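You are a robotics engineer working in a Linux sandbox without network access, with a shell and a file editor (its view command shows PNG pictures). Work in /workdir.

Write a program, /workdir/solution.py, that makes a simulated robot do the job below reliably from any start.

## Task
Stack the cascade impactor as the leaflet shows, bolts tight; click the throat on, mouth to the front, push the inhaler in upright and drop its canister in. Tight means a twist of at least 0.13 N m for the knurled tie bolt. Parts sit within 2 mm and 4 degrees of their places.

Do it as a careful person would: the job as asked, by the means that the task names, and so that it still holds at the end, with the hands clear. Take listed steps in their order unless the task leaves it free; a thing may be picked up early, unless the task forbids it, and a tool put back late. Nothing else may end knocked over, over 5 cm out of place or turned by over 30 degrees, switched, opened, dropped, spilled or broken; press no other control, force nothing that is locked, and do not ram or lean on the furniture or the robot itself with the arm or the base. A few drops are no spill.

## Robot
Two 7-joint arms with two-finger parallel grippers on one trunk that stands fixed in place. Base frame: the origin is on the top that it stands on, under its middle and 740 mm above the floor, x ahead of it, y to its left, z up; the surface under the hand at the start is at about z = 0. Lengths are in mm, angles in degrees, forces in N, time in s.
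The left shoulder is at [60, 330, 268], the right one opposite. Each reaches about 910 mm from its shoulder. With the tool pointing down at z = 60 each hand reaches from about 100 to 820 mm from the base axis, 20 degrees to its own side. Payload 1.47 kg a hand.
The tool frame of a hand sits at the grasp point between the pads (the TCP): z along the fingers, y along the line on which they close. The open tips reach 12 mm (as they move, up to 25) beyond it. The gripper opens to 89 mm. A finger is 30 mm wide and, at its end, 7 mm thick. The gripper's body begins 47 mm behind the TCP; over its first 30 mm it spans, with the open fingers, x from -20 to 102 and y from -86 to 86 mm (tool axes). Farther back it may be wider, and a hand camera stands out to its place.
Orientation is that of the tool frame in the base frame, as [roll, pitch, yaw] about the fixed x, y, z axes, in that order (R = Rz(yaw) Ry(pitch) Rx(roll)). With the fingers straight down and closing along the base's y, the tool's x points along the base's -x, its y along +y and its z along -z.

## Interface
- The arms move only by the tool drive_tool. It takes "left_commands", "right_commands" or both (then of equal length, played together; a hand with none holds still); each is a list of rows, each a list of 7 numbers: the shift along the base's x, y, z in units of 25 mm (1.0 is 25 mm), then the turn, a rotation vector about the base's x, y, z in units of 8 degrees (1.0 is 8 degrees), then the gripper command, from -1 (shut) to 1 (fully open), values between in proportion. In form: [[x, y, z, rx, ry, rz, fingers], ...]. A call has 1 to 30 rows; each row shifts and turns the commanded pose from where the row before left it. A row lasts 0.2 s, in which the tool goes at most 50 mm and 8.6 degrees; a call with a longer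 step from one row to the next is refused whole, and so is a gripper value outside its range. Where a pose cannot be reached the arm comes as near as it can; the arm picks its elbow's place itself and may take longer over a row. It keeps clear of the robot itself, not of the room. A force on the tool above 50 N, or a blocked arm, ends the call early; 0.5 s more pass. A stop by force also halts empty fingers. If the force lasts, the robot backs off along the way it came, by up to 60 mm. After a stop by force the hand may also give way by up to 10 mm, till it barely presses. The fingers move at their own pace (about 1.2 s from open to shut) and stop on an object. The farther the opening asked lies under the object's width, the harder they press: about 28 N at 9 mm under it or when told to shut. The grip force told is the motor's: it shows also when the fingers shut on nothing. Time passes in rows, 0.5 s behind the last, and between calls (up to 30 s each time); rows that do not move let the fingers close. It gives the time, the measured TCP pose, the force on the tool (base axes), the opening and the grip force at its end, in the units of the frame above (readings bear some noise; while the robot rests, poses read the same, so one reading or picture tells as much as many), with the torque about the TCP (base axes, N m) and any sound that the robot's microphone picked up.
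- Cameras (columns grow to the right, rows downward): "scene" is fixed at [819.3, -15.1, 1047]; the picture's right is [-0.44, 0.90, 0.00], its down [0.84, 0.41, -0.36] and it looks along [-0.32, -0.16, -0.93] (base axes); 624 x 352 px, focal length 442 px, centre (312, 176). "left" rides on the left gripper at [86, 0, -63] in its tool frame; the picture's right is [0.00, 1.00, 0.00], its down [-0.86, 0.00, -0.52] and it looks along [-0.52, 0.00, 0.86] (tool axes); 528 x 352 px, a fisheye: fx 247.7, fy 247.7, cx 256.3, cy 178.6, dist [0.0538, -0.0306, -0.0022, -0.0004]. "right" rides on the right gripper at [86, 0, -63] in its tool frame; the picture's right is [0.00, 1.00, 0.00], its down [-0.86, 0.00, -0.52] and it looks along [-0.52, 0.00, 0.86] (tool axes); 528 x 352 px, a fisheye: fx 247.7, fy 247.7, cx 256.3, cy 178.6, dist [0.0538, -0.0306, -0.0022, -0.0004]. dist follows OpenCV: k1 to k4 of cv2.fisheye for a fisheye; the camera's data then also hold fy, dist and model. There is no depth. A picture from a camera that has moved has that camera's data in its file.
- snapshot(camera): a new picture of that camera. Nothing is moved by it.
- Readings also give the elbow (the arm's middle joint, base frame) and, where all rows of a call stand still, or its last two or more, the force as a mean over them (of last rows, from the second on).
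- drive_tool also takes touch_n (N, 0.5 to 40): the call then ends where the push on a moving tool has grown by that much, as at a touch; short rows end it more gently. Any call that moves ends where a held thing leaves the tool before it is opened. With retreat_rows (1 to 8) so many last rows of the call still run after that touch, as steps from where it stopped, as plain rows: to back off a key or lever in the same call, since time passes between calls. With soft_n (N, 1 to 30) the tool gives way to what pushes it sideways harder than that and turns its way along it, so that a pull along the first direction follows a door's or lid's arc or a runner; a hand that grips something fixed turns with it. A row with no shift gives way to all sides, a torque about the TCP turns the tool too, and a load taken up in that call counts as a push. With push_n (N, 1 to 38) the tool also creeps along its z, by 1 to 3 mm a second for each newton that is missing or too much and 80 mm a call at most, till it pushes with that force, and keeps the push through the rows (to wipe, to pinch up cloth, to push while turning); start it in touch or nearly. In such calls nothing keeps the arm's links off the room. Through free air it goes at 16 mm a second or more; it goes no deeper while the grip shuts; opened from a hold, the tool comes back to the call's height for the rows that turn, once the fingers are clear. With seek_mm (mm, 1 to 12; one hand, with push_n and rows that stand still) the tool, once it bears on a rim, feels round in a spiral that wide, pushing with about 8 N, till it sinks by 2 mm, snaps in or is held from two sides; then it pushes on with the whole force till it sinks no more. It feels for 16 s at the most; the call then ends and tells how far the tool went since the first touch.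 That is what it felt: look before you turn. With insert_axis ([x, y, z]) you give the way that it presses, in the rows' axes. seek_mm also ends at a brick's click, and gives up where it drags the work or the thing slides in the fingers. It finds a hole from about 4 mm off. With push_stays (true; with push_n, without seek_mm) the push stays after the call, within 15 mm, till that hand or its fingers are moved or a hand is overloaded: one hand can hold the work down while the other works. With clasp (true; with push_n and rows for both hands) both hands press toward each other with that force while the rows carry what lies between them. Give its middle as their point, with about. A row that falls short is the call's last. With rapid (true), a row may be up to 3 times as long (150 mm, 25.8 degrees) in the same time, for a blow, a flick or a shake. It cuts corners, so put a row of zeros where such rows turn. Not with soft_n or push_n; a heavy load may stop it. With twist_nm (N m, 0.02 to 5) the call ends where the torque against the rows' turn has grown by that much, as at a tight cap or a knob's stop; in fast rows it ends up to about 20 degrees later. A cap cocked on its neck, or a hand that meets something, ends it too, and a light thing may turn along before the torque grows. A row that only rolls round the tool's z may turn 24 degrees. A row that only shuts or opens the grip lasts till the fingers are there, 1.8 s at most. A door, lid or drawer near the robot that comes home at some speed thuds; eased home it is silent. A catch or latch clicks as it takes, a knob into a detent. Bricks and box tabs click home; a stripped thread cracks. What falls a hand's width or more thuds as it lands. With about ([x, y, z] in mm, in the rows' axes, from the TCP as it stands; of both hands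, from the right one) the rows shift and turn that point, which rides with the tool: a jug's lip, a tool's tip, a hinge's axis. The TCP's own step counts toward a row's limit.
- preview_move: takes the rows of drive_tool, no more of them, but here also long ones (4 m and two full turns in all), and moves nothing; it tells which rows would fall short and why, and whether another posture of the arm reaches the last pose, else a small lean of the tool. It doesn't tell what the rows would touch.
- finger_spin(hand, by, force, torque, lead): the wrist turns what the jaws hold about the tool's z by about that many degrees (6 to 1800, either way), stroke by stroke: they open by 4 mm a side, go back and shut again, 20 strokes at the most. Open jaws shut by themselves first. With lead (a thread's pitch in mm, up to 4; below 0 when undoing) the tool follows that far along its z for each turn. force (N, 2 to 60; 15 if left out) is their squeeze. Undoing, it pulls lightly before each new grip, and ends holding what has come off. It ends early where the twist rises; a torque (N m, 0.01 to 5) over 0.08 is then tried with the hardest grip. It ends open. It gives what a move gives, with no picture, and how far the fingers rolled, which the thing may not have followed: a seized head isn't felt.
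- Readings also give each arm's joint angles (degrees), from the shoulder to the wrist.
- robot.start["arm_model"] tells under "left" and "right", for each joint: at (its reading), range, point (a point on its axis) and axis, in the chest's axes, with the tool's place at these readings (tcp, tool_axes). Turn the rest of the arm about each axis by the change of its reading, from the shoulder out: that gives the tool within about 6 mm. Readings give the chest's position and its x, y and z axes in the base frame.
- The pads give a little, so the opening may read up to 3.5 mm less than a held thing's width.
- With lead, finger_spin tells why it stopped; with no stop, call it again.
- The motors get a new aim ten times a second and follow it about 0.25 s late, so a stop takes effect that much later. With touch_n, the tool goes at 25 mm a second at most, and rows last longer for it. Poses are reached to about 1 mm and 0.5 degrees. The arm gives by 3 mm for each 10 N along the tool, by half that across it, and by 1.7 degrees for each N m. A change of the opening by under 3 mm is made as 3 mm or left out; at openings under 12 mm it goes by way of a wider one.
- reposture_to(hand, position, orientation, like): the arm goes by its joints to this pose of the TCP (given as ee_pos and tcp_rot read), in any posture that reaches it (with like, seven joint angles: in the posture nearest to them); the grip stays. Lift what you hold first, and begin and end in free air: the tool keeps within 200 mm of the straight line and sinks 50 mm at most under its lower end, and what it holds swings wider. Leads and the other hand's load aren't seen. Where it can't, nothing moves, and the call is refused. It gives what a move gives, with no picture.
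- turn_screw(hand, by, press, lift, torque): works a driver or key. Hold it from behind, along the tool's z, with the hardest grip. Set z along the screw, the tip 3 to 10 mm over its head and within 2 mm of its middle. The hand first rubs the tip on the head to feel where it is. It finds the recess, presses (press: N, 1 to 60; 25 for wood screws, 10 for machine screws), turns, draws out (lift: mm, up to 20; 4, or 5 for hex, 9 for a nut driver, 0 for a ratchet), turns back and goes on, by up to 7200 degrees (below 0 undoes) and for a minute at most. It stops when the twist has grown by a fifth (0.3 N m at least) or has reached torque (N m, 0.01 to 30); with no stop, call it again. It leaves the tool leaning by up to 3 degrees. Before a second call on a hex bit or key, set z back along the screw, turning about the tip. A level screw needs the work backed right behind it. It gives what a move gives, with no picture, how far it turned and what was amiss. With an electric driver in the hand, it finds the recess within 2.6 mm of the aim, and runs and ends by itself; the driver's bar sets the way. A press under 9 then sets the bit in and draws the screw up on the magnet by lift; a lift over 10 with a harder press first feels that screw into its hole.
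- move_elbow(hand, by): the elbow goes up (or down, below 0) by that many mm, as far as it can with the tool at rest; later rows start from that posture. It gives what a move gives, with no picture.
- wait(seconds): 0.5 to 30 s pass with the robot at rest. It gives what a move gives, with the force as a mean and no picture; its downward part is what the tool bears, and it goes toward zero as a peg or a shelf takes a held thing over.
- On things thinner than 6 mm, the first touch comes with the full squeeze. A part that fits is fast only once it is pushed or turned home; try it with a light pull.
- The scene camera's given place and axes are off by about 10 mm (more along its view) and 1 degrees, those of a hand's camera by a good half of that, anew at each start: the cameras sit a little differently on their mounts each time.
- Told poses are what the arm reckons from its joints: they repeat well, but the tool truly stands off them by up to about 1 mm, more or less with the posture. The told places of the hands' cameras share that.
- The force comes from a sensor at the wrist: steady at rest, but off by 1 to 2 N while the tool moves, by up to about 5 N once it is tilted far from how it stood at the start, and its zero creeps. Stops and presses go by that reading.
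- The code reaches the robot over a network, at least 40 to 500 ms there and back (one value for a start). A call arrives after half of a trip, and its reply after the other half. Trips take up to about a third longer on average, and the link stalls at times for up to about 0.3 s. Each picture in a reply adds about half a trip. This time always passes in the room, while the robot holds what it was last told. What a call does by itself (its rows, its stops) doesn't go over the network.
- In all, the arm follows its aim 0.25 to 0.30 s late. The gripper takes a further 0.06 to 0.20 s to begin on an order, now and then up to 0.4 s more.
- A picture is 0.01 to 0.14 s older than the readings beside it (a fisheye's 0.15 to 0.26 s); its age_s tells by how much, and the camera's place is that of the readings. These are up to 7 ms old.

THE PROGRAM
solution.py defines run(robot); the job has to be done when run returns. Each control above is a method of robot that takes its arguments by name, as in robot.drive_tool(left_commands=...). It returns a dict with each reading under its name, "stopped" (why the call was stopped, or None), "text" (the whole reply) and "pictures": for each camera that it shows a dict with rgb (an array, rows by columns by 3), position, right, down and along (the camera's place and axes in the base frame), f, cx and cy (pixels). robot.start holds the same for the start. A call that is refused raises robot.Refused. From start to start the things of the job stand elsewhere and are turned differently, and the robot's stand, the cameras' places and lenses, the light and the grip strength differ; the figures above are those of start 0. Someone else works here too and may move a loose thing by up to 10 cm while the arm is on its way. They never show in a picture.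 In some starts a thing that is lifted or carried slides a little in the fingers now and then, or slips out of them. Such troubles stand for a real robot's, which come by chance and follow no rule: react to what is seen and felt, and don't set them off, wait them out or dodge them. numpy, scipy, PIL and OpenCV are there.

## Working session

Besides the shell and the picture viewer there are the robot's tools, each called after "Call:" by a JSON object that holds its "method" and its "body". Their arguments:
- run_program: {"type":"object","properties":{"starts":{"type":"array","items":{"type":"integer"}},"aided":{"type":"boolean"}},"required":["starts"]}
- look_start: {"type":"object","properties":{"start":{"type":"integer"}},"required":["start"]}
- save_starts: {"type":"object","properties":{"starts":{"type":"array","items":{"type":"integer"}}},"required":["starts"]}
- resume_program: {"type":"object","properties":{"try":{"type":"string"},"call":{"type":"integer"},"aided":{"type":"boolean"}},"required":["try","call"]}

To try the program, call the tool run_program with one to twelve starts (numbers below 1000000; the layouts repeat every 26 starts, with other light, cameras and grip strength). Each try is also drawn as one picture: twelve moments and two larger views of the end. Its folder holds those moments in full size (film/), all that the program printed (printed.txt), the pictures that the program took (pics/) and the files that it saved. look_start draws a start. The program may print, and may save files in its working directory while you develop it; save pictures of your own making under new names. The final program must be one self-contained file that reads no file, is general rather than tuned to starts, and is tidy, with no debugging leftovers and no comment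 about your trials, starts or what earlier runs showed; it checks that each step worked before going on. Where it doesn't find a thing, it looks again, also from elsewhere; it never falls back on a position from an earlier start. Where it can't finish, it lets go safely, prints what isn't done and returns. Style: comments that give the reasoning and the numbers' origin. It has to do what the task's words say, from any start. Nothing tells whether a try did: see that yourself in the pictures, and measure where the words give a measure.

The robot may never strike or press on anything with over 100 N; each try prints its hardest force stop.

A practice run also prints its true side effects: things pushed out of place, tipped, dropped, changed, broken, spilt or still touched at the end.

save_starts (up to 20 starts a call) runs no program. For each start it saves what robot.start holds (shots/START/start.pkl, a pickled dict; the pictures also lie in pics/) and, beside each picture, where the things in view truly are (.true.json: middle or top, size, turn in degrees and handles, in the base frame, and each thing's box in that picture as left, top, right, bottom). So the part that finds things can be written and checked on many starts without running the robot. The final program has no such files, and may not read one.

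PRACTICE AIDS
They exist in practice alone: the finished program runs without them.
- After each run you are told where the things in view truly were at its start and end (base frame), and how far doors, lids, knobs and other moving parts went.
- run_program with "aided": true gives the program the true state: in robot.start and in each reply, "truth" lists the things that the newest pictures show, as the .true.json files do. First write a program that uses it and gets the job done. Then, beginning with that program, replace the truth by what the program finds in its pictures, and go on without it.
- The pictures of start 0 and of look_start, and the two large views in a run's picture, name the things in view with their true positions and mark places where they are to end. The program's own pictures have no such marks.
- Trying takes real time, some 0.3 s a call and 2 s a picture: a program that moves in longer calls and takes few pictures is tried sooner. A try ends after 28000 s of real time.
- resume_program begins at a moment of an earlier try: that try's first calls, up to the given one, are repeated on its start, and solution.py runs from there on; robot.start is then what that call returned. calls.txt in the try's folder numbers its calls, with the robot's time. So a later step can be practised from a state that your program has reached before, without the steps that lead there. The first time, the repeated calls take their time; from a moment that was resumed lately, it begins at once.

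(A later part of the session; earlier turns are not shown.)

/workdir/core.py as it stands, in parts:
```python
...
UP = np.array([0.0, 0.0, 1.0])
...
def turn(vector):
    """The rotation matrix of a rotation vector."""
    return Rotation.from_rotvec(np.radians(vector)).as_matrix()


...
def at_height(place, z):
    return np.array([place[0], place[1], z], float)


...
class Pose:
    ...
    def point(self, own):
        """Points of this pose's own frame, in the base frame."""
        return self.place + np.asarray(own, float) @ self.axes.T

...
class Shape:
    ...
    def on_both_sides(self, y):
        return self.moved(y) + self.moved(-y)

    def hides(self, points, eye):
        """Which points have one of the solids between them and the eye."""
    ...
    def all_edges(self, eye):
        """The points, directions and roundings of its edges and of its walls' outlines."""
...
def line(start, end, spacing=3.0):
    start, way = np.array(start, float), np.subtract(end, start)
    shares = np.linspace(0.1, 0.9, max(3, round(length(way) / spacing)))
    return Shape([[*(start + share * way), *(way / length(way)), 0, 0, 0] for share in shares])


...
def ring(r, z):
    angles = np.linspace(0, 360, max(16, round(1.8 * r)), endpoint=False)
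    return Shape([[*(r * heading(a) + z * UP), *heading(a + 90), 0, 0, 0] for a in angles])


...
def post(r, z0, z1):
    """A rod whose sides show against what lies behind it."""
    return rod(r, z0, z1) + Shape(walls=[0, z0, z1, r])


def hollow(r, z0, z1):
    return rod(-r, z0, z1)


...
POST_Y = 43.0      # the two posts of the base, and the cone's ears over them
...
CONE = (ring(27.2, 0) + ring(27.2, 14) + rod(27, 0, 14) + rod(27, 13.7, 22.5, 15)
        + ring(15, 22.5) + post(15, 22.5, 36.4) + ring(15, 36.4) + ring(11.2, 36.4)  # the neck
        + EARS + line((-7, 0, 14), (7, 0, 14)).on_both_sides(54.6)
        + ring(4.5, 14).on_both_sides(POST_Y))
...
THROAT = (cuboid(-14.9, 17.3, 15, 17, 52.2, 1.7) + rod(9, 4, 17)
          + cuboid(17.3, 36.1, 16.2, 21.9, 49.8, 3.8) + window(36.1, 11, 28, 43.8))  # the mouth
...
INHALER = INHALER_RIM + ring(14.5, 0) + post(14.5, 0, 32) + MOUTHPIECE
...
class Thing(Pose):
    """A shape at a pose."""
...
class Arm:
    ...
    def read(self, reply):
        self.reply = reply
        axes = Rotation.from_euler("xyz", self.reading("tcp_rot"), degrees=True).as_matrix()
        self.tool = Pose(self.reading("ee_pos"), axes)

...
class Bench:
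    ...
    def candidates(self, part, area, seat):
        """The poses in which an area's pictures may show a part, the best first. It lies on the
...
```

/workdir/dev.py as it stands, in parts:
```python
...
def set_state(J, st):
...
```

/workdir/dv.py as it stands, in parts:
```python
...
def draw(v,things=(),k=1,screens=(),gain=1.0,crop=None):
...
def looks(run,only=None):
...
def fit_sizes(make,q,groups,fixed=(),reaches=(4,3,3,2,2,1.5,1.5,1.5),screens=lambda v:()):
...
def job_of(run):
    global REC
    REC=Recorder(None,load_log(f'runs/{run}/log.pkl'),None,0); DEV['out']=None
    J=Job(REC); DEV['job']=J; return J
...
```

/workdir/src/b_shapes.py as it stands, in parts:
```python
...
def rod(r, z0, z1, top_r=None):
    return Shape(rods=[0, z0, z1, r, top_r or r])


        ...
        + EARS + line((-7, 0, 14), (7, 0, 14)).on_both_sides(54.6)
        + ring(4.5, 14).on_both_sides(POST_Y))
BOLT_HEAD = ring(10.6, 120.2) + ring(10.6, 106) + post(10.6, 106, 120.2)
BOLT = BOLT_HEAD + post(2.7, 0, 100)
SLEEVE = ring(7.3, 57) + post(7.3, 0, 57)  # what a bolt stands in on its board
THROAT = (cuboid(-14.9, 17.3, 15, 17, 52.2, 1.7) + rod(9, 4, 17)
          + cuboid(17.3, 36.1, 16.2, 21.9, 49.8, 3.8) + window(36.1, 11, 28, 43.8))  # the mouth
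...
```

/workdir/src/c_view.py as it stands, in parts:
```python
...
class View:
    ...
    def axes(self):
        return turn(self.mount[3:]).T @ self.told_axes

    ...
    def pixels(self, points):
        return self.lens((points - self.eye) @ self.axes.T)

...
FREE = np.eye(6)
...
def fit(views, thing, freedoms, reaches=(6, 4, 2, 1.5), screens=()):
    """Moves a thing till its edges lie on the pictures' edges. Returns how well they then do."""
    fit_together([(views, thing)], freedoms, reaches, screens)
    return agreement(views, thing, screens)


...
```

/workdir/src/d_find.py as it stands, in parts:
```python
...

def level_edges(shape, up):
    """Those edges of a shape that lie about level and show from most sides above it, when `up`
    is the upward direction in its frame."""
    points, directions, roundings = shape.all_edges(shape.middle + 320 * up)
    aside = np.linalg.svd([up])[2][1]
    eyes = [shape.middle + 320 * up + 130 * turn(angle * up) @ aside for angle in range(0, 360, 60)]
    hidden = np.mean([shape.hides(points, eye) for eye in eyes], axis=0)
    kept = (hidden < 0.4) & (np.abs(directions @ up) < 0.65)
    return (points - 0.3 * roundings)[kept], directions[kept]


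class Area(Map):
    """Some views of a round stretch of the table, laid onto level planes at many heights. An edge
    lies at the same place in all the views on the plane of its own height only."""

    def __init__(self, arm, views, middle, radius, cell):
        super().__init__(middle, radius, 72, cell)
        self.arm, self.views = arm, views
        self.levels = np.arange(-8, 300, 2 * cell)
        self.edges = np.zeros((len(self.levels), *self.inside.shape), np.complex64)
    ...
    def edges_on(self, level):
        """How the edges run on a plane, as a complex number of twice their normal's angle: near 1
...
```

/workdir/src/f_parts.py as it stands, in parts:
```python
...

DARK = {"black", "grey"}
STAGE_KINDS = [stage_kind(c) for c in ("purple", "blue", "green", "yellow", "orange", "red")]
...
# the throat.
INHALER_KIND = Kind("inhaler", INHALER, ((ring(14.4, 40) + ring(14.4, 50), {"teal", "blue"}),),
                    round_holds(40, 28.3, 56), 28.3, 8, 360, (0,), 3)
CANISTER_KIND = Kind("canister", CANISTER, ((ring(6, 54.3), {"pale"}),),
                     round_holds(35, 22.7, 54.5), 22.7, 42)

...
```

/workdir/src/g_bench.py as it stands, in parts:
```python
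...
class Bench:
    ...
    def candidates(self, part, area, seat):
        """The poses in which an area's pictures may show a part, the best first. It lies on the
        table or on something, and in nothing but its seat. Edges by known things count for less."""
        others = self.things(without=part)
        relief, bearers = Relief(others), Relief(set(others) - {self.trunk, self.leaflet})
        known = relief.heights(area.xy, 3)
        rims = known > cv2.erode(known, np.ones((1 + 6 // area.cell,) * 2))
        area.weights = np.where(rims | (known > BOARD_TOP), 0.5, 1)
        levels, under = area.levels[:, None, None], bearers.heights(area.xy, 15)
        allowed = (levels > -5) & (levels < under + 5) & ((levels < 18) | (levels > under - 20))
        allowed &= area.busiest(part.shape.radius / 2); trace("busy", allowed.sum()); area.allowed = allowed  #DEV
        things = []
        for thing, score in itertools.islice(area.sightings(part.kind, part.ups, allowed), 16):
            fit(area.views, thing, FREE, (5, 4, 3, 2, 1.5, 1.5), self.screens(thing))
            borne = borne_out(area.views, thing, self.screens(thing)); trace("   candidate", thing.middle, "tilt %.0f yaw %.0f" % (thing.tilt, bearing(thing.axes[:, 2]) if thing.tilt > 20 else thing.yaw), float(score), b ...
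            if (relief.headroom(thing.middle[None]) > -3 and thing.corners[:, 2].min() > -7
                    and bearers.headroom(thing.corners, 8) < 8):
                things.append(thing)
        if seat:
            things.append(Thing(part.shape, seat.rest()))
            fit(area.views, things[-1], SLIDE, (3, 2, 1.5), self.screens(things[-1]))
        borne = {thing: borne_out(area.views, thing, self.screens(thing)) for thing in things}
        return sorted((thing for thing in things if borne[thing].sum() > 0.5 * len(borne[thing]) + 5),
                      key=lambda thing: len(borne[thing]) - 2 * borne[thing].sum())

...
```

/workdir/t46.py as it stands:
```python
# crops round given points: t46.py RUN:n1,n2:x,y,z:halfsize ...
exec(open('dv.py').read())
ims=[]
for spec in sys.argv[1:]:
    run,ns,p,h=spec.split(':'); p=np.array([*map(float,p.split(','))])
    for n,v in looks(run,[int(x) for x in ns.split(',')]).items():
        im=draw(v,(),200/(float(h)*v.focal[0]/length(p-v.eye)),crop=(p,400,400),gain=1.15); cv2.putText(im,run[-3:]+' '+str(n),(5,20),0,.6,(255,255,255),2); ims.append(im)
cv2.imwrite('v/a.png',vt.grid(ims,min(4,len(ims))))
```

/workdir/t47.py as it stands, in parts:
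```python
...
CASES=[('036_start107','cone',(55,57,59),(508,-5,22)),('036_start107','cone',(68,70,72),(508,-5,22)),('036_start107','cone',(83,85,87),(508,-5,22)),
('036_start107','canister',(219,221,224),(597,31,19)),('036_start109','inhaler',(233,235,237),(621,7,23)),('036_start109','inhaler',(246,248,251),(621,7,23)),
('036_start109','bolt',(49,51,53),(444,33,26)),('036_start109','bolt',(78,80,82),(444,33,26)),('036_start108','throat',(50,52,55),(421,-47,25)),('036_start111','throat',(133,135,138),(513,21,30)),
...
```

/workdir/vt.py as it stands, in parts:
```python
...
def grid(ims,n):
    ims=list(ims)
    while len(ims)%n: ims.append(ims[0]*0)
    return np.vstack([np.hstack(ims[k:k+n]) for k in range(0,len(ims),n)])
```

```bash
cd /workdir; cat > t49.py <<'E'
exec(open('dv.py').read())
trace=lambda *a:None
run,name,ns='036_start109','inhaler',(233,235,237)
L=looks(run,ns); vs=[L[n] for n in ns]; J=job_of(run); set_state(J,vs[0].state)
arm=J.arms[vs[0].side=='right']; mid=np.mean([v.tool.place for v in vs],0); part=J.inhaler; part.found=False
area=Area(arm,vs,at_height(mid,0),200,2)
S=area.sightings; keep=[]
def sight(*a):
    for t,s in S(*a):
        keep.append((Thing(t.shape,t),s)); yield t,s
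area.sightings=sight
J.candidates(part,area,None)
true=Thing(INHALER,Pose(np.zeros(3),turn(78*UP)@turn([0,65,0])))
best=None
for tw in range(0,360,20):
    t=Thing(INHALER,Pose(np.zeros(3),true.axes@turn(tw*UP))); t.place=np.array([620.3,6.1,23.7])-t.middle
    s=fit(vs,t,FREE,(5,4,3,2,1.5,1.5))
    if not best or s>best[0]: best=(s,t)
print(best[0],best[1].middle,best[1].tilt)
ims=[]
for t,s in keep[:3]+[(best[1],0)]:
    P,D=level_edges(INHALER,t.axes[2]); P,D=t.point(P),D@t.axes.T
    lv=np.round((P[:,2]+8)/4).astype(int); r=np.round((P[:,1]-area.xy[0,0,1])/2).astype(int); c=np.round((P[:,0]-area.xy[0,0,0])/2).astype(int)
    for l in set(lv): area.edges_on(l)
    al=np.exp(-2j*np.arctan2(D[:,1],D[:,0])); val=(-al*area.edges[lv,r,c]).real; sh=1/(1+.9*(al*al.mean().conjugate()).real)
    print(t.middle,round(t.tilt),t.axes[2],s,len(P),val.mean(),(val*sh).sum()/sh.sum(), abs(al.mean()))
    for v in vs:
        k=5; im=draw(v,(),k)
        for q,x in zip(v.pixels(P),val): cv2.circle(im,(int((q[0]+.5)*k),int((q[1]+.5)*k)),2,(0,int(255*max(x,0)),int(255*(1-max(x,0)))),-1)
        cc=v.pixels(t.middle)*k; ims.append(cv2.getRectSubPix(im,(400,400),(float(cc[0]),float(cc[1]))))
cv2.imwrite('v/a.png',vt.grid(ims,3))
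E
python3 t49.py
```

```text
0.8936170212765957 [621.09   5.81  23.34] 64.47272312986286
[ 625.02 -223.66   20.31] 90 [0.81 0.59 0.  ] 0.6119828 25 0.5280997369943877 0.6119828463088294 0.3600000000000001
[ 521.02 -227.66   40.31] 90 [0.81 0.59 0.  ] 0.58022714 25 0.4939457453640395 0.5802271483723708 0.35999999999999993
[ 599.02 -233.66   28.31] 90 [ 0.81 -0.59  0.  ] 0.56789845 25 0.46986710720596647 0.5678984805519969 0.36000000000000004
[621.09   5.81  23.34] 64 [0.16 0.89 0.43] 0 98 0.5149930862609565 0.5261854332589072 0.1794736895723159
```

View /workdir/v/a.png

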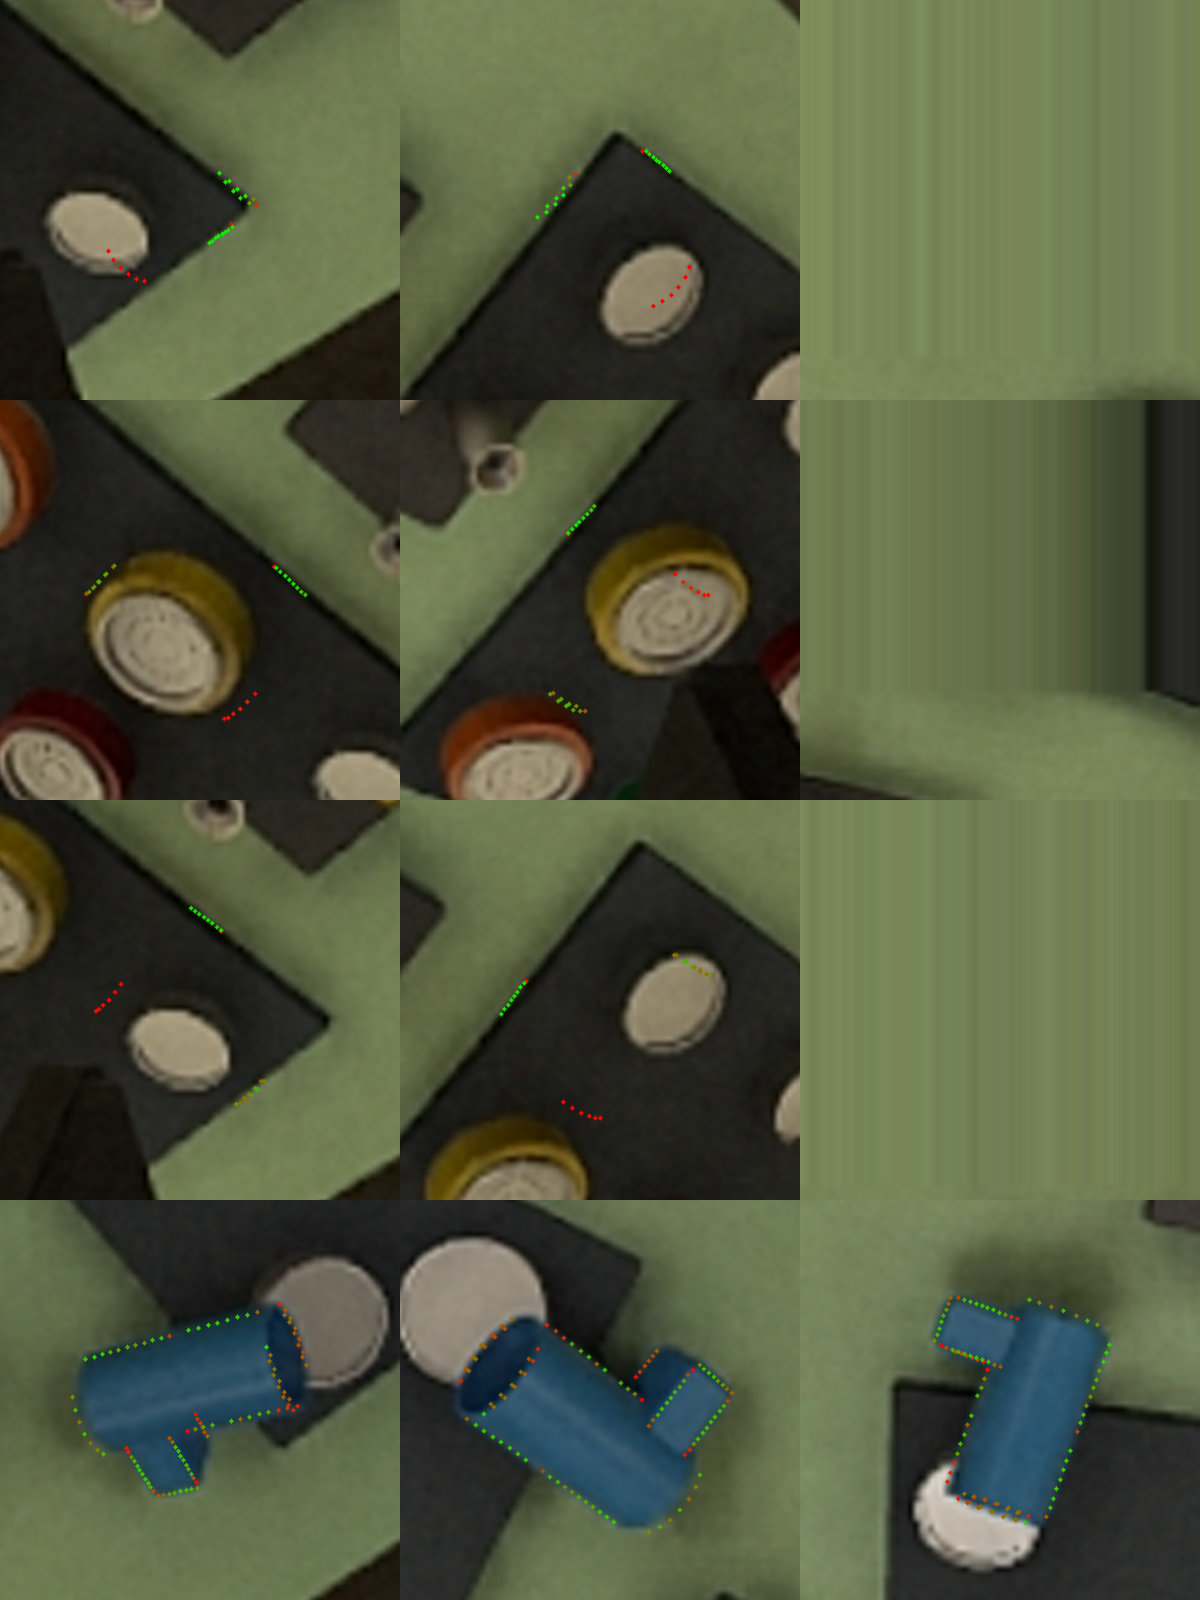

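```bash
cd /workdir; python3 - <<'E'
s=open('src/d_find.py').read(); a=s.index('def level_edges'); b=s.index('class Area')
open('src/d_find.py','w').write(s[:a]+'''def level_edges(shape, up):
    """Those edges of a shape that lie about level and show from above, when `up` is the upward
    direction in its frame."""
    eye = shape.middle + 320 * up
    points, directions, roundings = shape.all_edges(eye)
    kept = ~shape.hides(points, eye) & (np.abs(directions @ up) < 0.65)
    return (points - 0.3 * roundings)[kept], directions[kept]


'''+s[b:])
E
./build.sh; cat t29.py; export OMP_NUM_THREADS=1 OPENBLAS_NUM_THREADS=1; (timeout 560 python3 t47.py 0,3,4,6,8,1 > /tmp/o1 2>&1 &  O=v/b.png timeout 560 python3 t47.py 9,10,11,12,5,7,2 > /tmp/o2 2>&1; wait); cat /tmp/o1 /tmp/o2
```

```text
# survey's locate on old runs
exec(open('dv.py').read())
def job_of(run):
    global REC
    REC=Recorder(None,load_log(f'runs/{run}/log.pkl'),None,0); DEV['out']=None
    J=Job(REC); DEV['job']=J; return J
if __name__=='__main__':
  for run in sys.argv[1:]:
    J=job_of(run); st=load_log(f'runs/{run}/states.pkl')[1][3]; set_state(J,st)
    old=[Pose(p.place,p.axes) for p in J.loose]
    V=[v for v in looks(run,range(1,40)).values() if v.step=='find the parts' and v.tool.place[2]>220]
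    t=time.time(); areas=[]
    for arm,board in zip(J.arms,J.boards):
        areas.append(Area(arm,[v for v in V if v.side==arm.side],board.place,170,1))
    L,sc=Ground(areas[1].views,J.boards[1].place+[-170,0,0],130).find(LEAFLET); J.leaflet=L
    L2,sc2=Ground([View(REC.start['pictures']['scene'])],np.array([400,-50,0]),500).find(LEAFLET)
    print(run,'leaflet',L.place,L.yaw,sc,L2.place,L2.yaw,sc2)
    for p in J.loose: p.found=False
    J.stands=[]; out=[]; _t=trace
    trace=lambda *a: out.append('%.2f/%.2f'%a[-2:]) if a[0]=='located' else None
    for p in J.loose:
        if not J.locate(p,areas): print('MISSING',p.kind.name)
        if p.kind.stand: J.stands.append(Thing(p.kind.stand,p))
    print(' '.join(out),round(time.time()-t,1))
    print(np.array([min(length(p.place-o.place) for o,q in zip(old,J.loose) if q.kind is p.kind) for p in J.loose]))
    trace=_t
    if run==sys.argv[1]:
        t=time.time(); J.plan(J.filter,Seat(J.stack,20*UP,40,8)); J.plan(J.stages[0],Seat(J.stack,20*UP,40,8)); print(time.time()-t)
0 036_start107 cone (55, 57, 59) off 21 z 265 time 10
     OK  [508.38  -4.22  23.67] 158 96 -223 332 350 True
     OK  [508.33  -4.31  23.65] 158 96 -43 327 348 True
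     OK  [508.34  -4.3   23.63] 158 95 -43 326 348 True
     OK  [508.34  -4.27  23.64] 158 96 -43 325 347 True
3 036_start107 canister (219, 221, 224) off 33 z 265 time 3
     OK  [597.85  30.88  19.06] 95 136 -44 187 207 True
     OK  [597.84  30.88  19.07] 95 136 -44 186 207 True
     OK  [597.25  31.35  19.9 ] 82 -45 -225 188 217 True
     OK  [597.07  31.58  19.41] 85 -45 -225 178 209 True
4 036_start109 inhaler (233, 235, 237) off 66 z 265 time 10
     OK  [621.07   5.78  23.32] 65 78 -169 336 376 True
     OK  [621.05   5.77  23.25] 65 78 -168 336 376 True
     OK  [621.07   5.79  23.33] 65 78 -169 335 376 True
     OK  [621.07   5.77  23.34] 65 78 -169 333 376 True
6 036_start109 bolt (49, 51, 53) off 102 z 265 time 5
     OK  [444.39  33.01  27.03] 106 -165 15 301 313 True
     OK  [433.27  25.53  47.47] 131 -172 8 223 312 True
     bad [420.9   19.12  58.69] 149 179 -7 213 311 True
     bad [427.7   37.54  49.05] 134 -152 31 204 312 True
8 036_start108 throat (50, 52, 55) off 110 z 265 time 11
     OK  [420.75 -56.08  27.97] 92 93 -87 460 598 True
     OK  [420.77 -56.07  27.93] 92 93 -87 460 598 True
     OK  [420.76 -56.08  27.91] 92 93 -87 459 598 True
     OK  [419.61 -42.28  25.96] 84 -86 -266 429 592 True
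1 036_start107 cone (68, 70, 72) off 139 z 265 time 12
9 036_start111 throat (133, 135, 138) off 9 z 265 time 14
     OK  [514.74  23.94  35.65] 166 -111 -113 478 550 True
     OK  [513.29  20.16  22.73] 16 69 66 435 498 True
     OK  [513.49  19.97  22.88] 17 71 66 437 502 True
     OK  [513.26  20.12  22.78] 17 69 66 434 499 True
10 036_start107 cone (61, 63, 66) off 2 z 127 time 16
     OK  [508.08  -4.16  22.29] 158 97 -43 326 352 True
     OK  [508.25  -1.99  20.8 ] 153 95 -45 244 349 True
     OK  [506.49  -3.9   21.44] 156 114 -41 216 350 True
     OK  [508.19  -4.19  22.13] 158 96 -97 214 362 True
11 036_start107 canister (227, 229, 231) off 1 z 108 time 3
     OK  [597.65  30.46  18.69] 91 135 -45 161 205 True
     OK  [596.6   31.47  18.62] 89 -45 -225 160 206 True
     OK  [597.01  31.14  18.91] 90 -45 -225 160 206 True
     OK  [596.21  31.14  17.5 ] 84 -43 -223 157 206 True
12 036_start109 bolt (84, 86, 88) off 1 z 120 time 6
     OK  [444.14  32.95  26.38] 105 -166 14 274 313 True
     OK  [430.81  29.59  22.56] 105 -165 14 220 313 True
     OK  [442.11  29.59  38.2 ] 117 -169 12 214 313 True
     OK  [444.28  33.81  20.78] 99 -165 15 202 293 True
5 036_start109 inhaler (246, 248, 251) off 154 z 265 time 12
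     OK  [620.34   6.13  23.67] 65 78 -168 334 382 True
     OK  [620.33   6.11  23.69] 65 78 -167 334 382 True
     OK  [620.34   6.13  23.7 ] 65 78 -167 333 382 True
     OK  [620.33   6.09  23.7 ] 65 78 -167 333 382 True
7 036_start109 bolt (78, 80, 82) off 16 z 265 time 5
     bad [418.43  29.63  51.34] 145 -158 25 190 312 True
     bad [405.17  19.57  62.01] 167 -179 0 183 311 True
     bad [405.23  19.57  62.2 ] 167 -179 0 182 311 True
     bad [421.21  20.17  49.26] 144 -180 0 181 311 True
2 036_start107 cone (83, 85, 87) off 148 z 265 time 11
     OK  [507.18  -4.76  22.2 ] 157 96 -44 315 339 True
     OK  [507.17  -4.75  22.22] 157 97 -44 315 339 True
     OK  [507.17  -4.77  22.2 ] 157 97 -44 314 339 True
     OK  [510.58  -6.09  16.87] 165 35 -224 249 320 True
```

```bash
cd /workdir; sed -i 's/part.ups, allowed), 16)/part.ups, allowed), 60)/' src/g_bench.py; ./build.sh;  export OMP_NUM_THREADS=1 OPENBLAS_NUM_THREADS=1; (V=1 timeout 560 python3 t47.py 7 > /tmp/o1 2>&1 &  O=v/b.png timeout 560 python3 t47.py 1,9 > /tmp/o2 2>&1; wait); cut -c1-100 /tmp/o1 /tmp/o2
```

```text
[0 0] busy 39561
[0 0]    candidate [405.17  19.57  62.01] tilt 167 yaw -179 0.55 183 311 62.01 -6.93
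[0 0]    candidate [398.45  23.27  61.45] tilt 172 yaw -148 0.54 154 312 61.45 -7.52
[0 0]    candidate [418.43  29.63  51.34] tilt 145 yaw -158 0.52 190 312 43.34 -3.88
[0 0]    candidate [396.35  21.9   63.49] tilt 177 yaw -152 0.51 153 311 63.49 -5.09
[0 0]    candidate [404.67  38.2   58.43] tilt 155 yaw -122 0.51 142 310 50.43 -8.50
[0 0]    candidate [421.21  20.17  49.26] tilt 144 yaw -180 0.50 181 311 41.26 -5.78
[0 0]    candidate [399.86  44.06  58.54] tilt 150 yaw -104 0.48 156 312 58.54 -6.82
[0 0]    candidate [425.47 168.51  52.62] tilt 139 yaw 52 0.45 24 126 -7.58 -59.93
[0 0]    candidate [410.87  58.23  42.95] tilt 128 yaw -114 0.44 141 312 34.95 -9.29
[0 0]    candidate [393.05  59.16  53.35] tilt 132 yaw -85 0.44 125 313 53.35 -2.67
[0 0]    candidate [405.23  19.57  62.2 ] tilt 167 yaw -179 0.43 182 311 62.20 -6.75
[0 0]    candidate [432.23 178.13  69.43] tilt 149 yaw 45 0.43 53 183 9.23 -47.85
[0 0]    candidate [391.1   32.93  65.94] tilt 166 yaw -70 0.43 141 311 65.94 -2.81
[0 0]    candidate [447.66 177.89  65.09] tilt 154 yaw 85 0.42 82 177 7.29 -53.87
[0 0]    candidate [392.35  48.49  59.56] tilt 146 yaw -82 0.42 126 312 59.56 -4.09
[0 0]    candidate [447.94 181.42  62.28] tilt 153 yaw 114 0.42 77 180 4.48 -56.12
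[0 0]    candidate [416.62  40.33  47.  ] tilt 140 yaw -137 0.41 165 312 39.00 -13.41
[0 0]    candidate [417.52  31.61  54.07] tilt 149 yaw -153 0.40 193 311 46.07 -11.06
[0 0]    candidate [428.44  36.8   45.36] tilt 131 yaw -153 0.40 186 314 37.36 -1.83
[0 0]    candidate [417.45  23.8   57.49] tilt 153 yaw -170 0.39 196 311 49.49 -8.74
[0 0]    candidate [449.96 193.48  65.47] tilt 175 yaw -117 0.39 41 155 57.47 -54.90
[0 0]    candidate [460.52 181.11  60.89] tilt 143 yaw 141 0.39 31 180 3.09 -52.82
[0 0]    candidate [435.21 162.75  52.01] tilt 137 yaw 67 0.39 35 127 -8.19 -59.59
[0 0]    candidate [431.41  29.3   23.71] tilt 106 yaw -165 0.38 252 315 15.71 -2.63
[0 0]    candidate [442.58  34.95  34.18] tilt 113 yaw -162 0.38 225 314 12.18 -1.18
[0 0]    candidate [438.66 231.15  43.87] tilt 135 yaw 143 0.37 93 166 35.87 -61.20
[0 0]    candidate [412.55  64.18  39.55] tilt 93 yaw -89 0.37 132 315 31.55 17.41
[0 0]    candidate [426.3   27.07  42.84] tilt 130 yaw -167 0.36 202 313 34.84 -4.15
[0 0]    candidate [414.82  65.43  48.67] tilt 110 yaw -92 0.36 135 316 40.67 10.57
[0 0]    candidate [413.63  64.38  43.94] tilt 124 yaw -96 0.35 137 316 35.94 -6.39
[0 0]    candidate [443.63 183.42  57.24] tilt 152 yaw 99 0.35 88 171 -2.96 -56.34
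[0 0]    candidate [417.6  178.79  65.18] tilt 138 yaw 21 0.34 36 163 4.98 -46.95
[0 0]    candidate [449.19 179.86  62.38] tilt 144 yaw 47 0.34 73 206 4.58 -38.69
[0 0]    candidate [386.04  29.68  65.75] tilt 165 yaw -39 0.34 131 312 65.75 -2.41
[0 0]    candidate [591.95 169.23  41.9 ] tilt 129 yaw 32 0.34 52 198 33.90 -23.42
[0 0]    candidate [424.08 219.31  44.56] tilt 137 yaw 117 0.34 110 233 36.56 -61.07
[0 0]    candidate [424.03 184.58  61.42] tilt 152 yaw 18 0.33 53 160 1.22 -56.89
[0 0]    candidate [462.37 213.13  53.1 ] tilt 137 yaw 72 0.33 64 217 45.10 -126.35
[0 0]    candidate [402.28  58.62  12.3 ] tilt 73 yaw -84 0.33 154 316 12.30 -15.62
[0 0]    candidate [432.16  29.46  24.12] tilt 105 yaw -165 0.33 252 315 16.12 -1.32
[0 0]    candidate [404.24  69.    12.08] tilt 96 yaw -87 0.33 162 313 4.08 -12.92
[0 0]    candidate [430.57 213.8   59.54] tilt 165 yaw -56 0.33 58 149 51.54 -58.39
[0 0]    candidate [472.58 208.39  54.78] tilt 136 yaw 95 0.32 56 221 46.78 -123.79
[0 0]    candidate [400.35  60.89   4.87] tilt 89 yaw -88 0.32 176 316 4.87 -13.21
[0 0]    candidate [456.65 219.57  60.42] tilt 138 yaw 54 0.32 87 188 52.42 -119.36
[0 0]    candidate [451.11 205.9   56.25] tilt 133 yaw 110 0.32 48 206 48.25 -57.54
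[0 0]    candidate [450.36 182.13  75.72] tilt 169 yaw 113 0.32 92 198 17.92 -45.51
[0 0]    candidate [446.28 181.95  73.21] tilt 172 yaw 62 0.31 94 172 13.01 -47.99
[0 0]    candidate [482.82 214.29  51.41] tilt 137 yaw 106 0.31 72 206 43.41 -127.96
[0 0]    candidate [443.01 168.19  51.14] tilt 137 yaw 95 0.31 41 128 -9.06 -49.78
[0 0]    candidate [577.6  170.59  67.32] tilt 174 yaw -167 0.31 38 225 59.32 -53.98
[0 0]    candidate [421.37 232.51  46.66] tilt 148 yaw 121 0.31 90 151 -18.34 -17.93
[0 0]    candidate [460.99 219.76  61.55] tilt 137 yaw 129 0.31 88 174 53.55 -54.59
[0 0]    candidate [457.12 179.62 104.08] tilt 133 yaw 155 0.30 115 312 46.28 -5.04
[0 0]    candidate [471.74 196.83  63.28] tilt 154 yaw 174 0.30 39 161 55.28 -53.91
[0 0]    candidate [458.23 180.45  56.8 ] tilt 154 yaw 59 0.30 60 186 -1.00 -59.80
[0 0]    candidate [444.78  34.77  18.52] tilt 96 yaw -163 0.30 207 259 -3.48 -4.81
[0 0]    candidate [455.05 218.06  60.98] tilt 53 yaw -59 0.30 81 217 52.98 14.50
[0 0]    candidate [430.95  66.22   8.11] tilt 95 yaw -100 0.30 85 186 -22.39 -25.04
[0 0]    candidate [432.5 204.6  59.9] tilt 136 yaw 71 0.30 54 238 51.90 -55.31
7 036_start109 bolt (78, 80, 82) off 16 z 265 time 10
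     OK  [431.41  29.3   23.71] 106 -165 15 252 315 True
     OK  [432.16  29.46  24.12] 105 -165 15 252 315 True
     OK  [442.58  34.95  34.18] 113 -162 19 225 314 True
     bad [426.3   27.07  42.84] 130 -167 13 202 313 True
1 036_start107 cone (68, 70, 72) off 139 z 265 time 17
9 036_start111 throat (133, 135, 138) off 9 z 265 time 19
     OK  [514.74  23.94  35.65] 166 -111 -113 478 550 True
     OK  [514.72  23.94  35.74] 166 -111 -113 463 536 True
     OK  [513.21  20.1   22.82] 17 68 67 452 523 True
     OK  [513.29  20.16  22.73] 16 69 66 435 498 True
```

View /workdir/v/b.png

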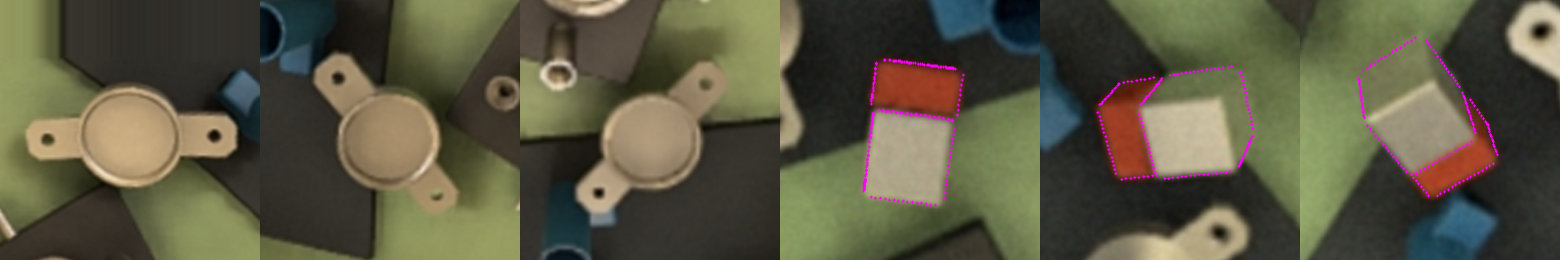

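```bash
cd /workdir; cat > t50.py <<'E'
exec(open('dv.py').read())
ims=[]
vs=list(looks('036_start107',(61,63,66)).values())
t=Thing(CONE,Pose(np.zeros(3),turn(97*UP)@turn([0,157,0])))
best=None
for tw in range(0,180,10):
    t=Thing(CONE,Pose(np.zeros(3),turn(97*UP)@turn([0,157,0])@turn(tw*UP))); t.place=np.array([508.08,-4.16,22.29])-t.middle
    s=fit(vs,t,FREE,(5,4,3,2,1.5,1.5))
    if not best or s>best[0]: best=(s,t)
t=best[1]; print(best[0])
def make(q):
    return CONE+ring(q[0],0)+hollow(q[0],0,q[1])+ring(q[0],q[1]-.1)+ring(q[2],6).on_both_sides(POST_Y)+line((-7,0,6),(7,0,6)).on_both_sides(q[3])
q,T=fit_sizes(make,[23.5,3.5,4,54.6],[(vs,t,FREE)],reaches=(2,2,1.5,1.5,1.5))
for v in vs: ims.append(draw(v,T,3.2,crop=(t.middle,530,530)))
vs=list(looks('036_start108',(50,52,55)).values())
t=Thing(THROAT,Pose(np.zeros(3),turn(93*UP)@turn([0,92,0])@turn(180*UP))); t.place=np.array([420.75,-56.08,27.97])-t.middle
print(fit(vs,t,FREE,(5,4,3,2,1.5,1.5)),t.axes[2])
t.shape=THROAT+ring(11,4)+post(11,4,17)
for v in vs: ims.append(draw(v,[t],8,crop=(t.middle,530,530)))
cv2.imwrite('v/a.png',vt.grid(ims,3))
E
python3 t50.py
```

```text
0.9259259259259259
[23.02  1.48  3.18 54.08] 0.31
[61, 63, 66] [-0.01 -0.06  0.01] 0.0 [0.9  0.85 0.89]
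0.7675585284280937 [ 1.    0.01 -0.04]
```

View /workdir/v/a.png

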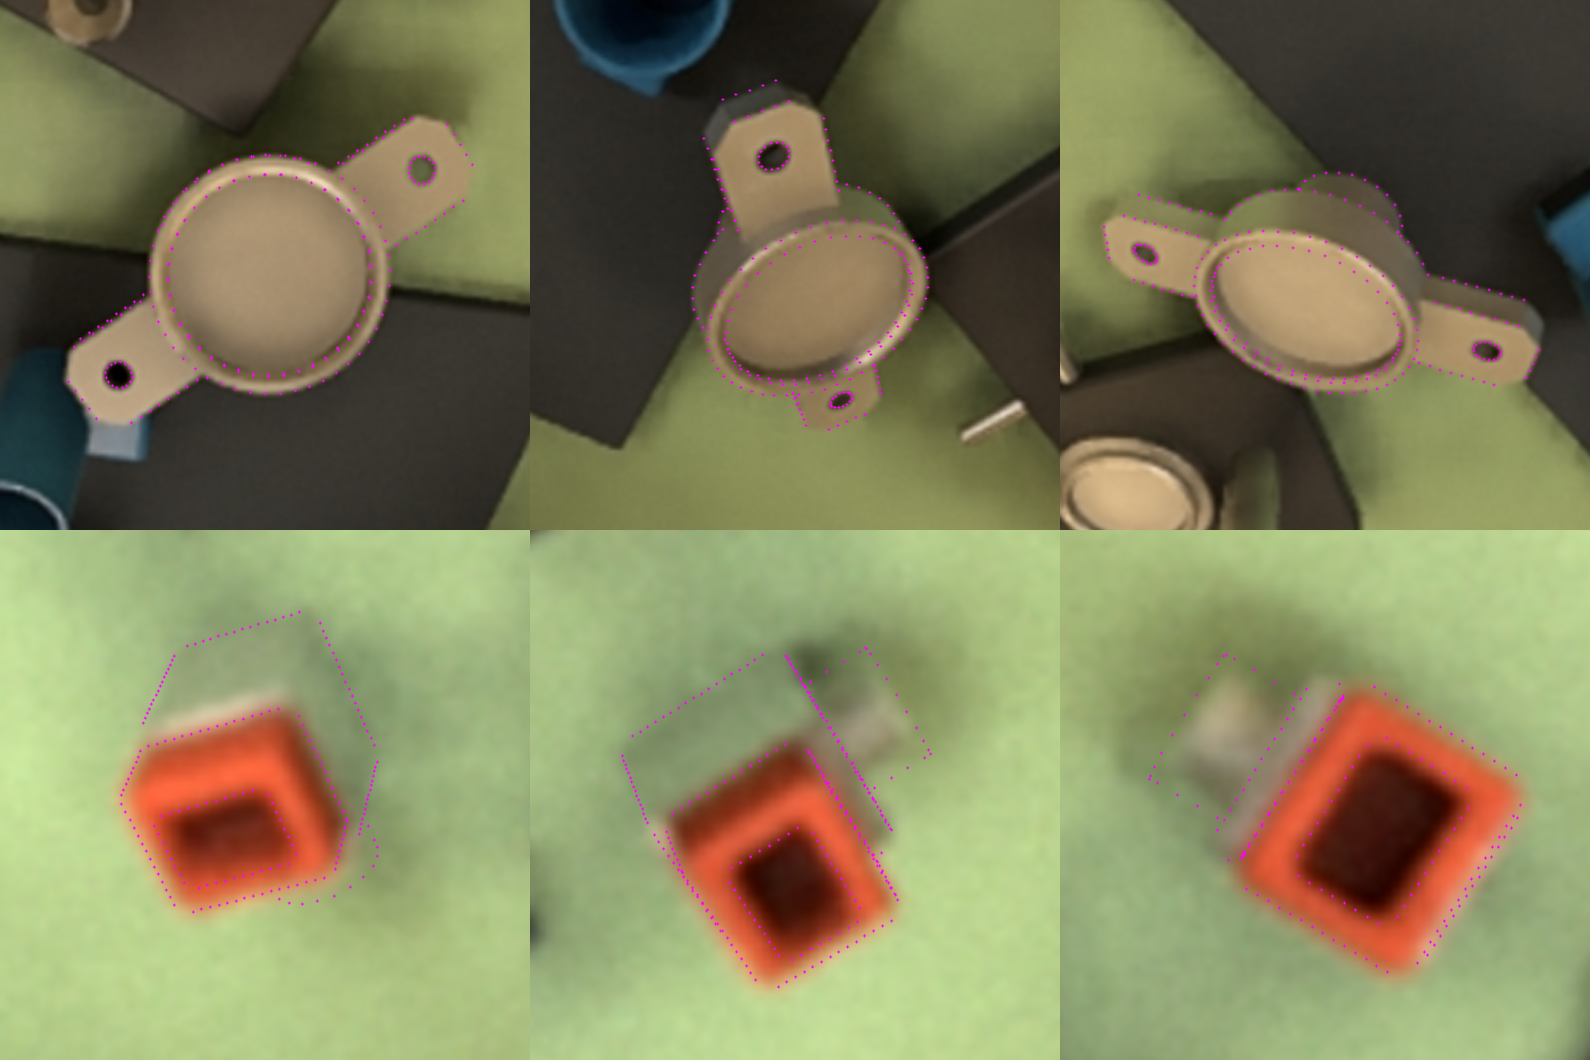

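```bash
cd /workdir; python3 - <<'E'
def sub(f,a,b):
    s=open('src/'+f).read(); assert s.count(a)==1,(f,a,s.count(a)); open('src/'+f,'w').write(s.replace(a,b))
sub('b_shapes.py','''        + ring(4.5, 14).on_both_sides(POST_Y))''','''        + (ring(4.5, 14) + ring(3.2, 6)).on_both_sides(POST_Y) + ring(23, 0))''')
sub('b_shapes.py','''1.7) + rod(9, 4, 17)''','''1.7) + ring(9, 4) + post(9, 4, 17)''')
sub('b_shapes.py','''BOLT = BOLT_HEAD + post(2.7, 0, 100)''','''BOLT = BOLT_HEAD + ring(2.7, 0) + post(2.7, 0, 100)''')
E
./build.sh; python3 t46.py 036_start107:227,229,231,221:597,31,19:38; export OMP_NUM_THREADS=1 OPENBLAS_NUM_THREADS=1; (O=v/c.png timeout 560 python3 t47.py 7,12,8 > /tmp/o1 2>&1 &  O=v/b.png timeout 560 python3 t47.py 1,9 > /tmp/o2 2>&1; wait); cut -c1-100 /tmp/o1 /tmp/o2
```

```text
7 036_start109 bolt (78, 80, 82) off 16 z 265 time 8
     OK  [444.62  34.51  19.51] 97 -163 17 227 312 True
     OK  [439.28  36.43  39.81] 119 -160 21 227 357 True
     bad [414.56  23.38  52.61] 152 -170 16 223 360 True
     bad [426.77  35.81  43.37] 131 -153 27 220 362 True
12 036_start109 bolt (84, 86, 88) off 1 z 120 time 7
     OK  [444.1   32.95  26.38] 105 -166 14 311 355 True
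     OK  [430.77  29.91  23.27] 106 -165 16 241 355 True
     OK  [456.88  36.27  29.78] 105 -166 14 223 350 True
     OK  [439.45  29.24  36.09] 117 -169 12 225 355 True
8 036_start108 throat (50, 52, 55) off 110 z 265 time 18
     OK  [420.78 -56.08  27.79] 92 93 -87 480 641 True
     OK  [420.77 -56.06  27.76] 92 93 -87 475 641 True
     OK  [420.79 -56.07  27.86] 92 93 -87 474 641 True
     OK  [420.79 -56.07  27.82] 92 93 -87 472 641 True
1 036_start107 cone (68, 70, 72) off 139 z 265 time 16
     bad [ 436.36 -294.34   31.6 ] 113 -1 -168 248 470 True
9 036_start111 throat (133, 135, 138) off 9 z 265 time 17
     OK  [513.2   20.04  22.85] 17 68 66 474 543 True
     OK  [513.21  20.04  22.82] 17 68 66 470 543 True
     OK  [513.51  19.91  22.94] 17 71 66 437 506 True
     OK  [513.25  20.21  22.66] 16 68 67 434 500 True
```

View /workdir/v/a.png

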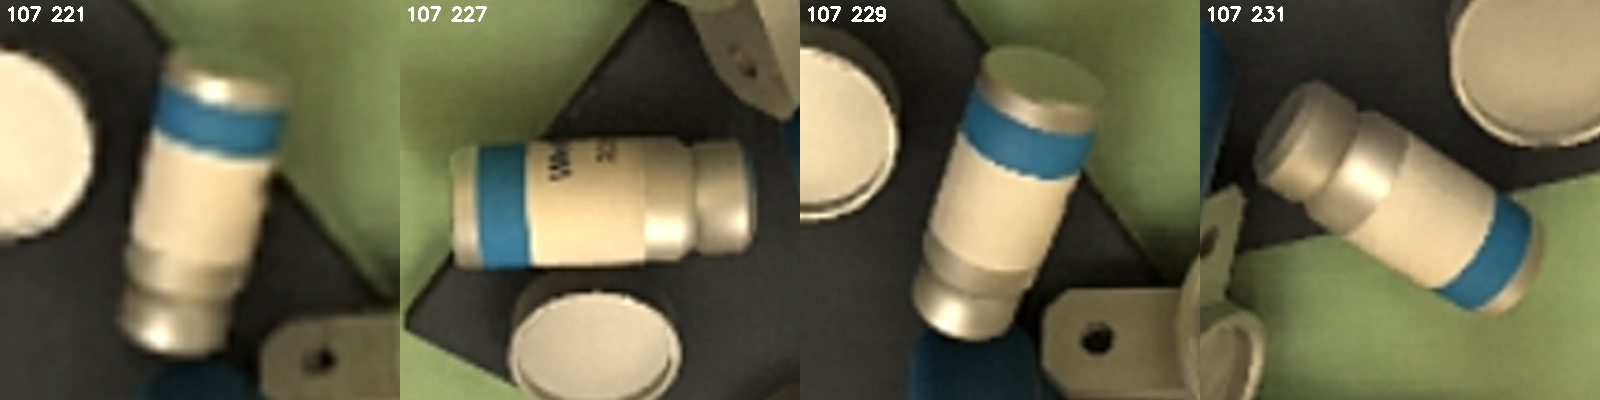

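```bash
cd /workdir; python3 - <<'E'
def sub(f,a,b):
    s=open('src/'+f).read(); assert s.count(a)==1,(f,a,s.count(a)); open('src/'+f,'w').write(s.replace(a,b))
sub('f_parts.py','''CANISTER, ((ring(6, 54.3), {"pale"}),),
''','''CANISTER, ((ring(6, 54.3), {"pale"}), (ring(11.7, 46.5), BLUISH)),
''')
sub('f_parts.py','''{"teal", "blue"}),),''','''BLUISH),),''')
sub('f_parts.py','''DARK = {"black", "grey"}''','''DARK, BLUISH = {"black", "grey"}, {"teal", "blue"}''')
E
./build.sh; cat > t48.py <<'E'
exec(open('dv.py').read())
trace=lambda *a:None
ims=[]
for run,name,ns,zs in [('036_start107','cone',(68,70,72),(20,36)),('036_start109','bolt',(78,80,82),(20,36))]:
    L=looks(run,ns); vs=[L[n] for n in ns]; J=job_of(run); set_state(J,vs[0].state)
    arm=J.arms[vs[0].side=='right']; mid=np.mean([v.tool.place for v in vs],0); print(mid)
    part=[p for p in J.loose if p.kind.name==name and not p.found][0]
    area=Area(arm,vs,at_height(mid,0),200,2); area.sightings=lambda *a:(); J.candidates(part,area,None)
    for z in zs:
        l=np.abs(area.levels-z).argmin(); E=area.edges_on(l)
        hsv=np.dstack([(np.angle(E)%(2*np.pi))*90/np.pi,np.full(E.shape,255),np.abs(E)*255]).astype('u1')
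        ims.append(cv2.resize(cv2.cvtColor(hsv,cv2.COLOR_HSV2BGR),None,fx=2,fy=2)[::-1])
    ims.append(cv2.resize(np.dstack([np.uint8((area.allowed&area.inside).sum(0)*10)]*3),None,fx=2,fy=2)[::-1])
cv2.imwrite('v/a.png',vt.grid(ims,3))
E
python3 t48.py; ls runs | tail -30
```

```text
[ 542.13 -139.46  265.28]
[437.8   47.66 264.99]
024_start11
024_start2
024_start6
025_start0
026_start0
027_start0
028_start0
029_start0
030_start101
030_start102
030_start103
030_start104
031_start101
031_start102
031_start103
031_start105
032_start101
033_start101
034_start107
034_start108
034_start109
034_start111
035_start107
035_start108
035_start109
035_start111
036_start107
036_start108
036_start109
036_start111
```

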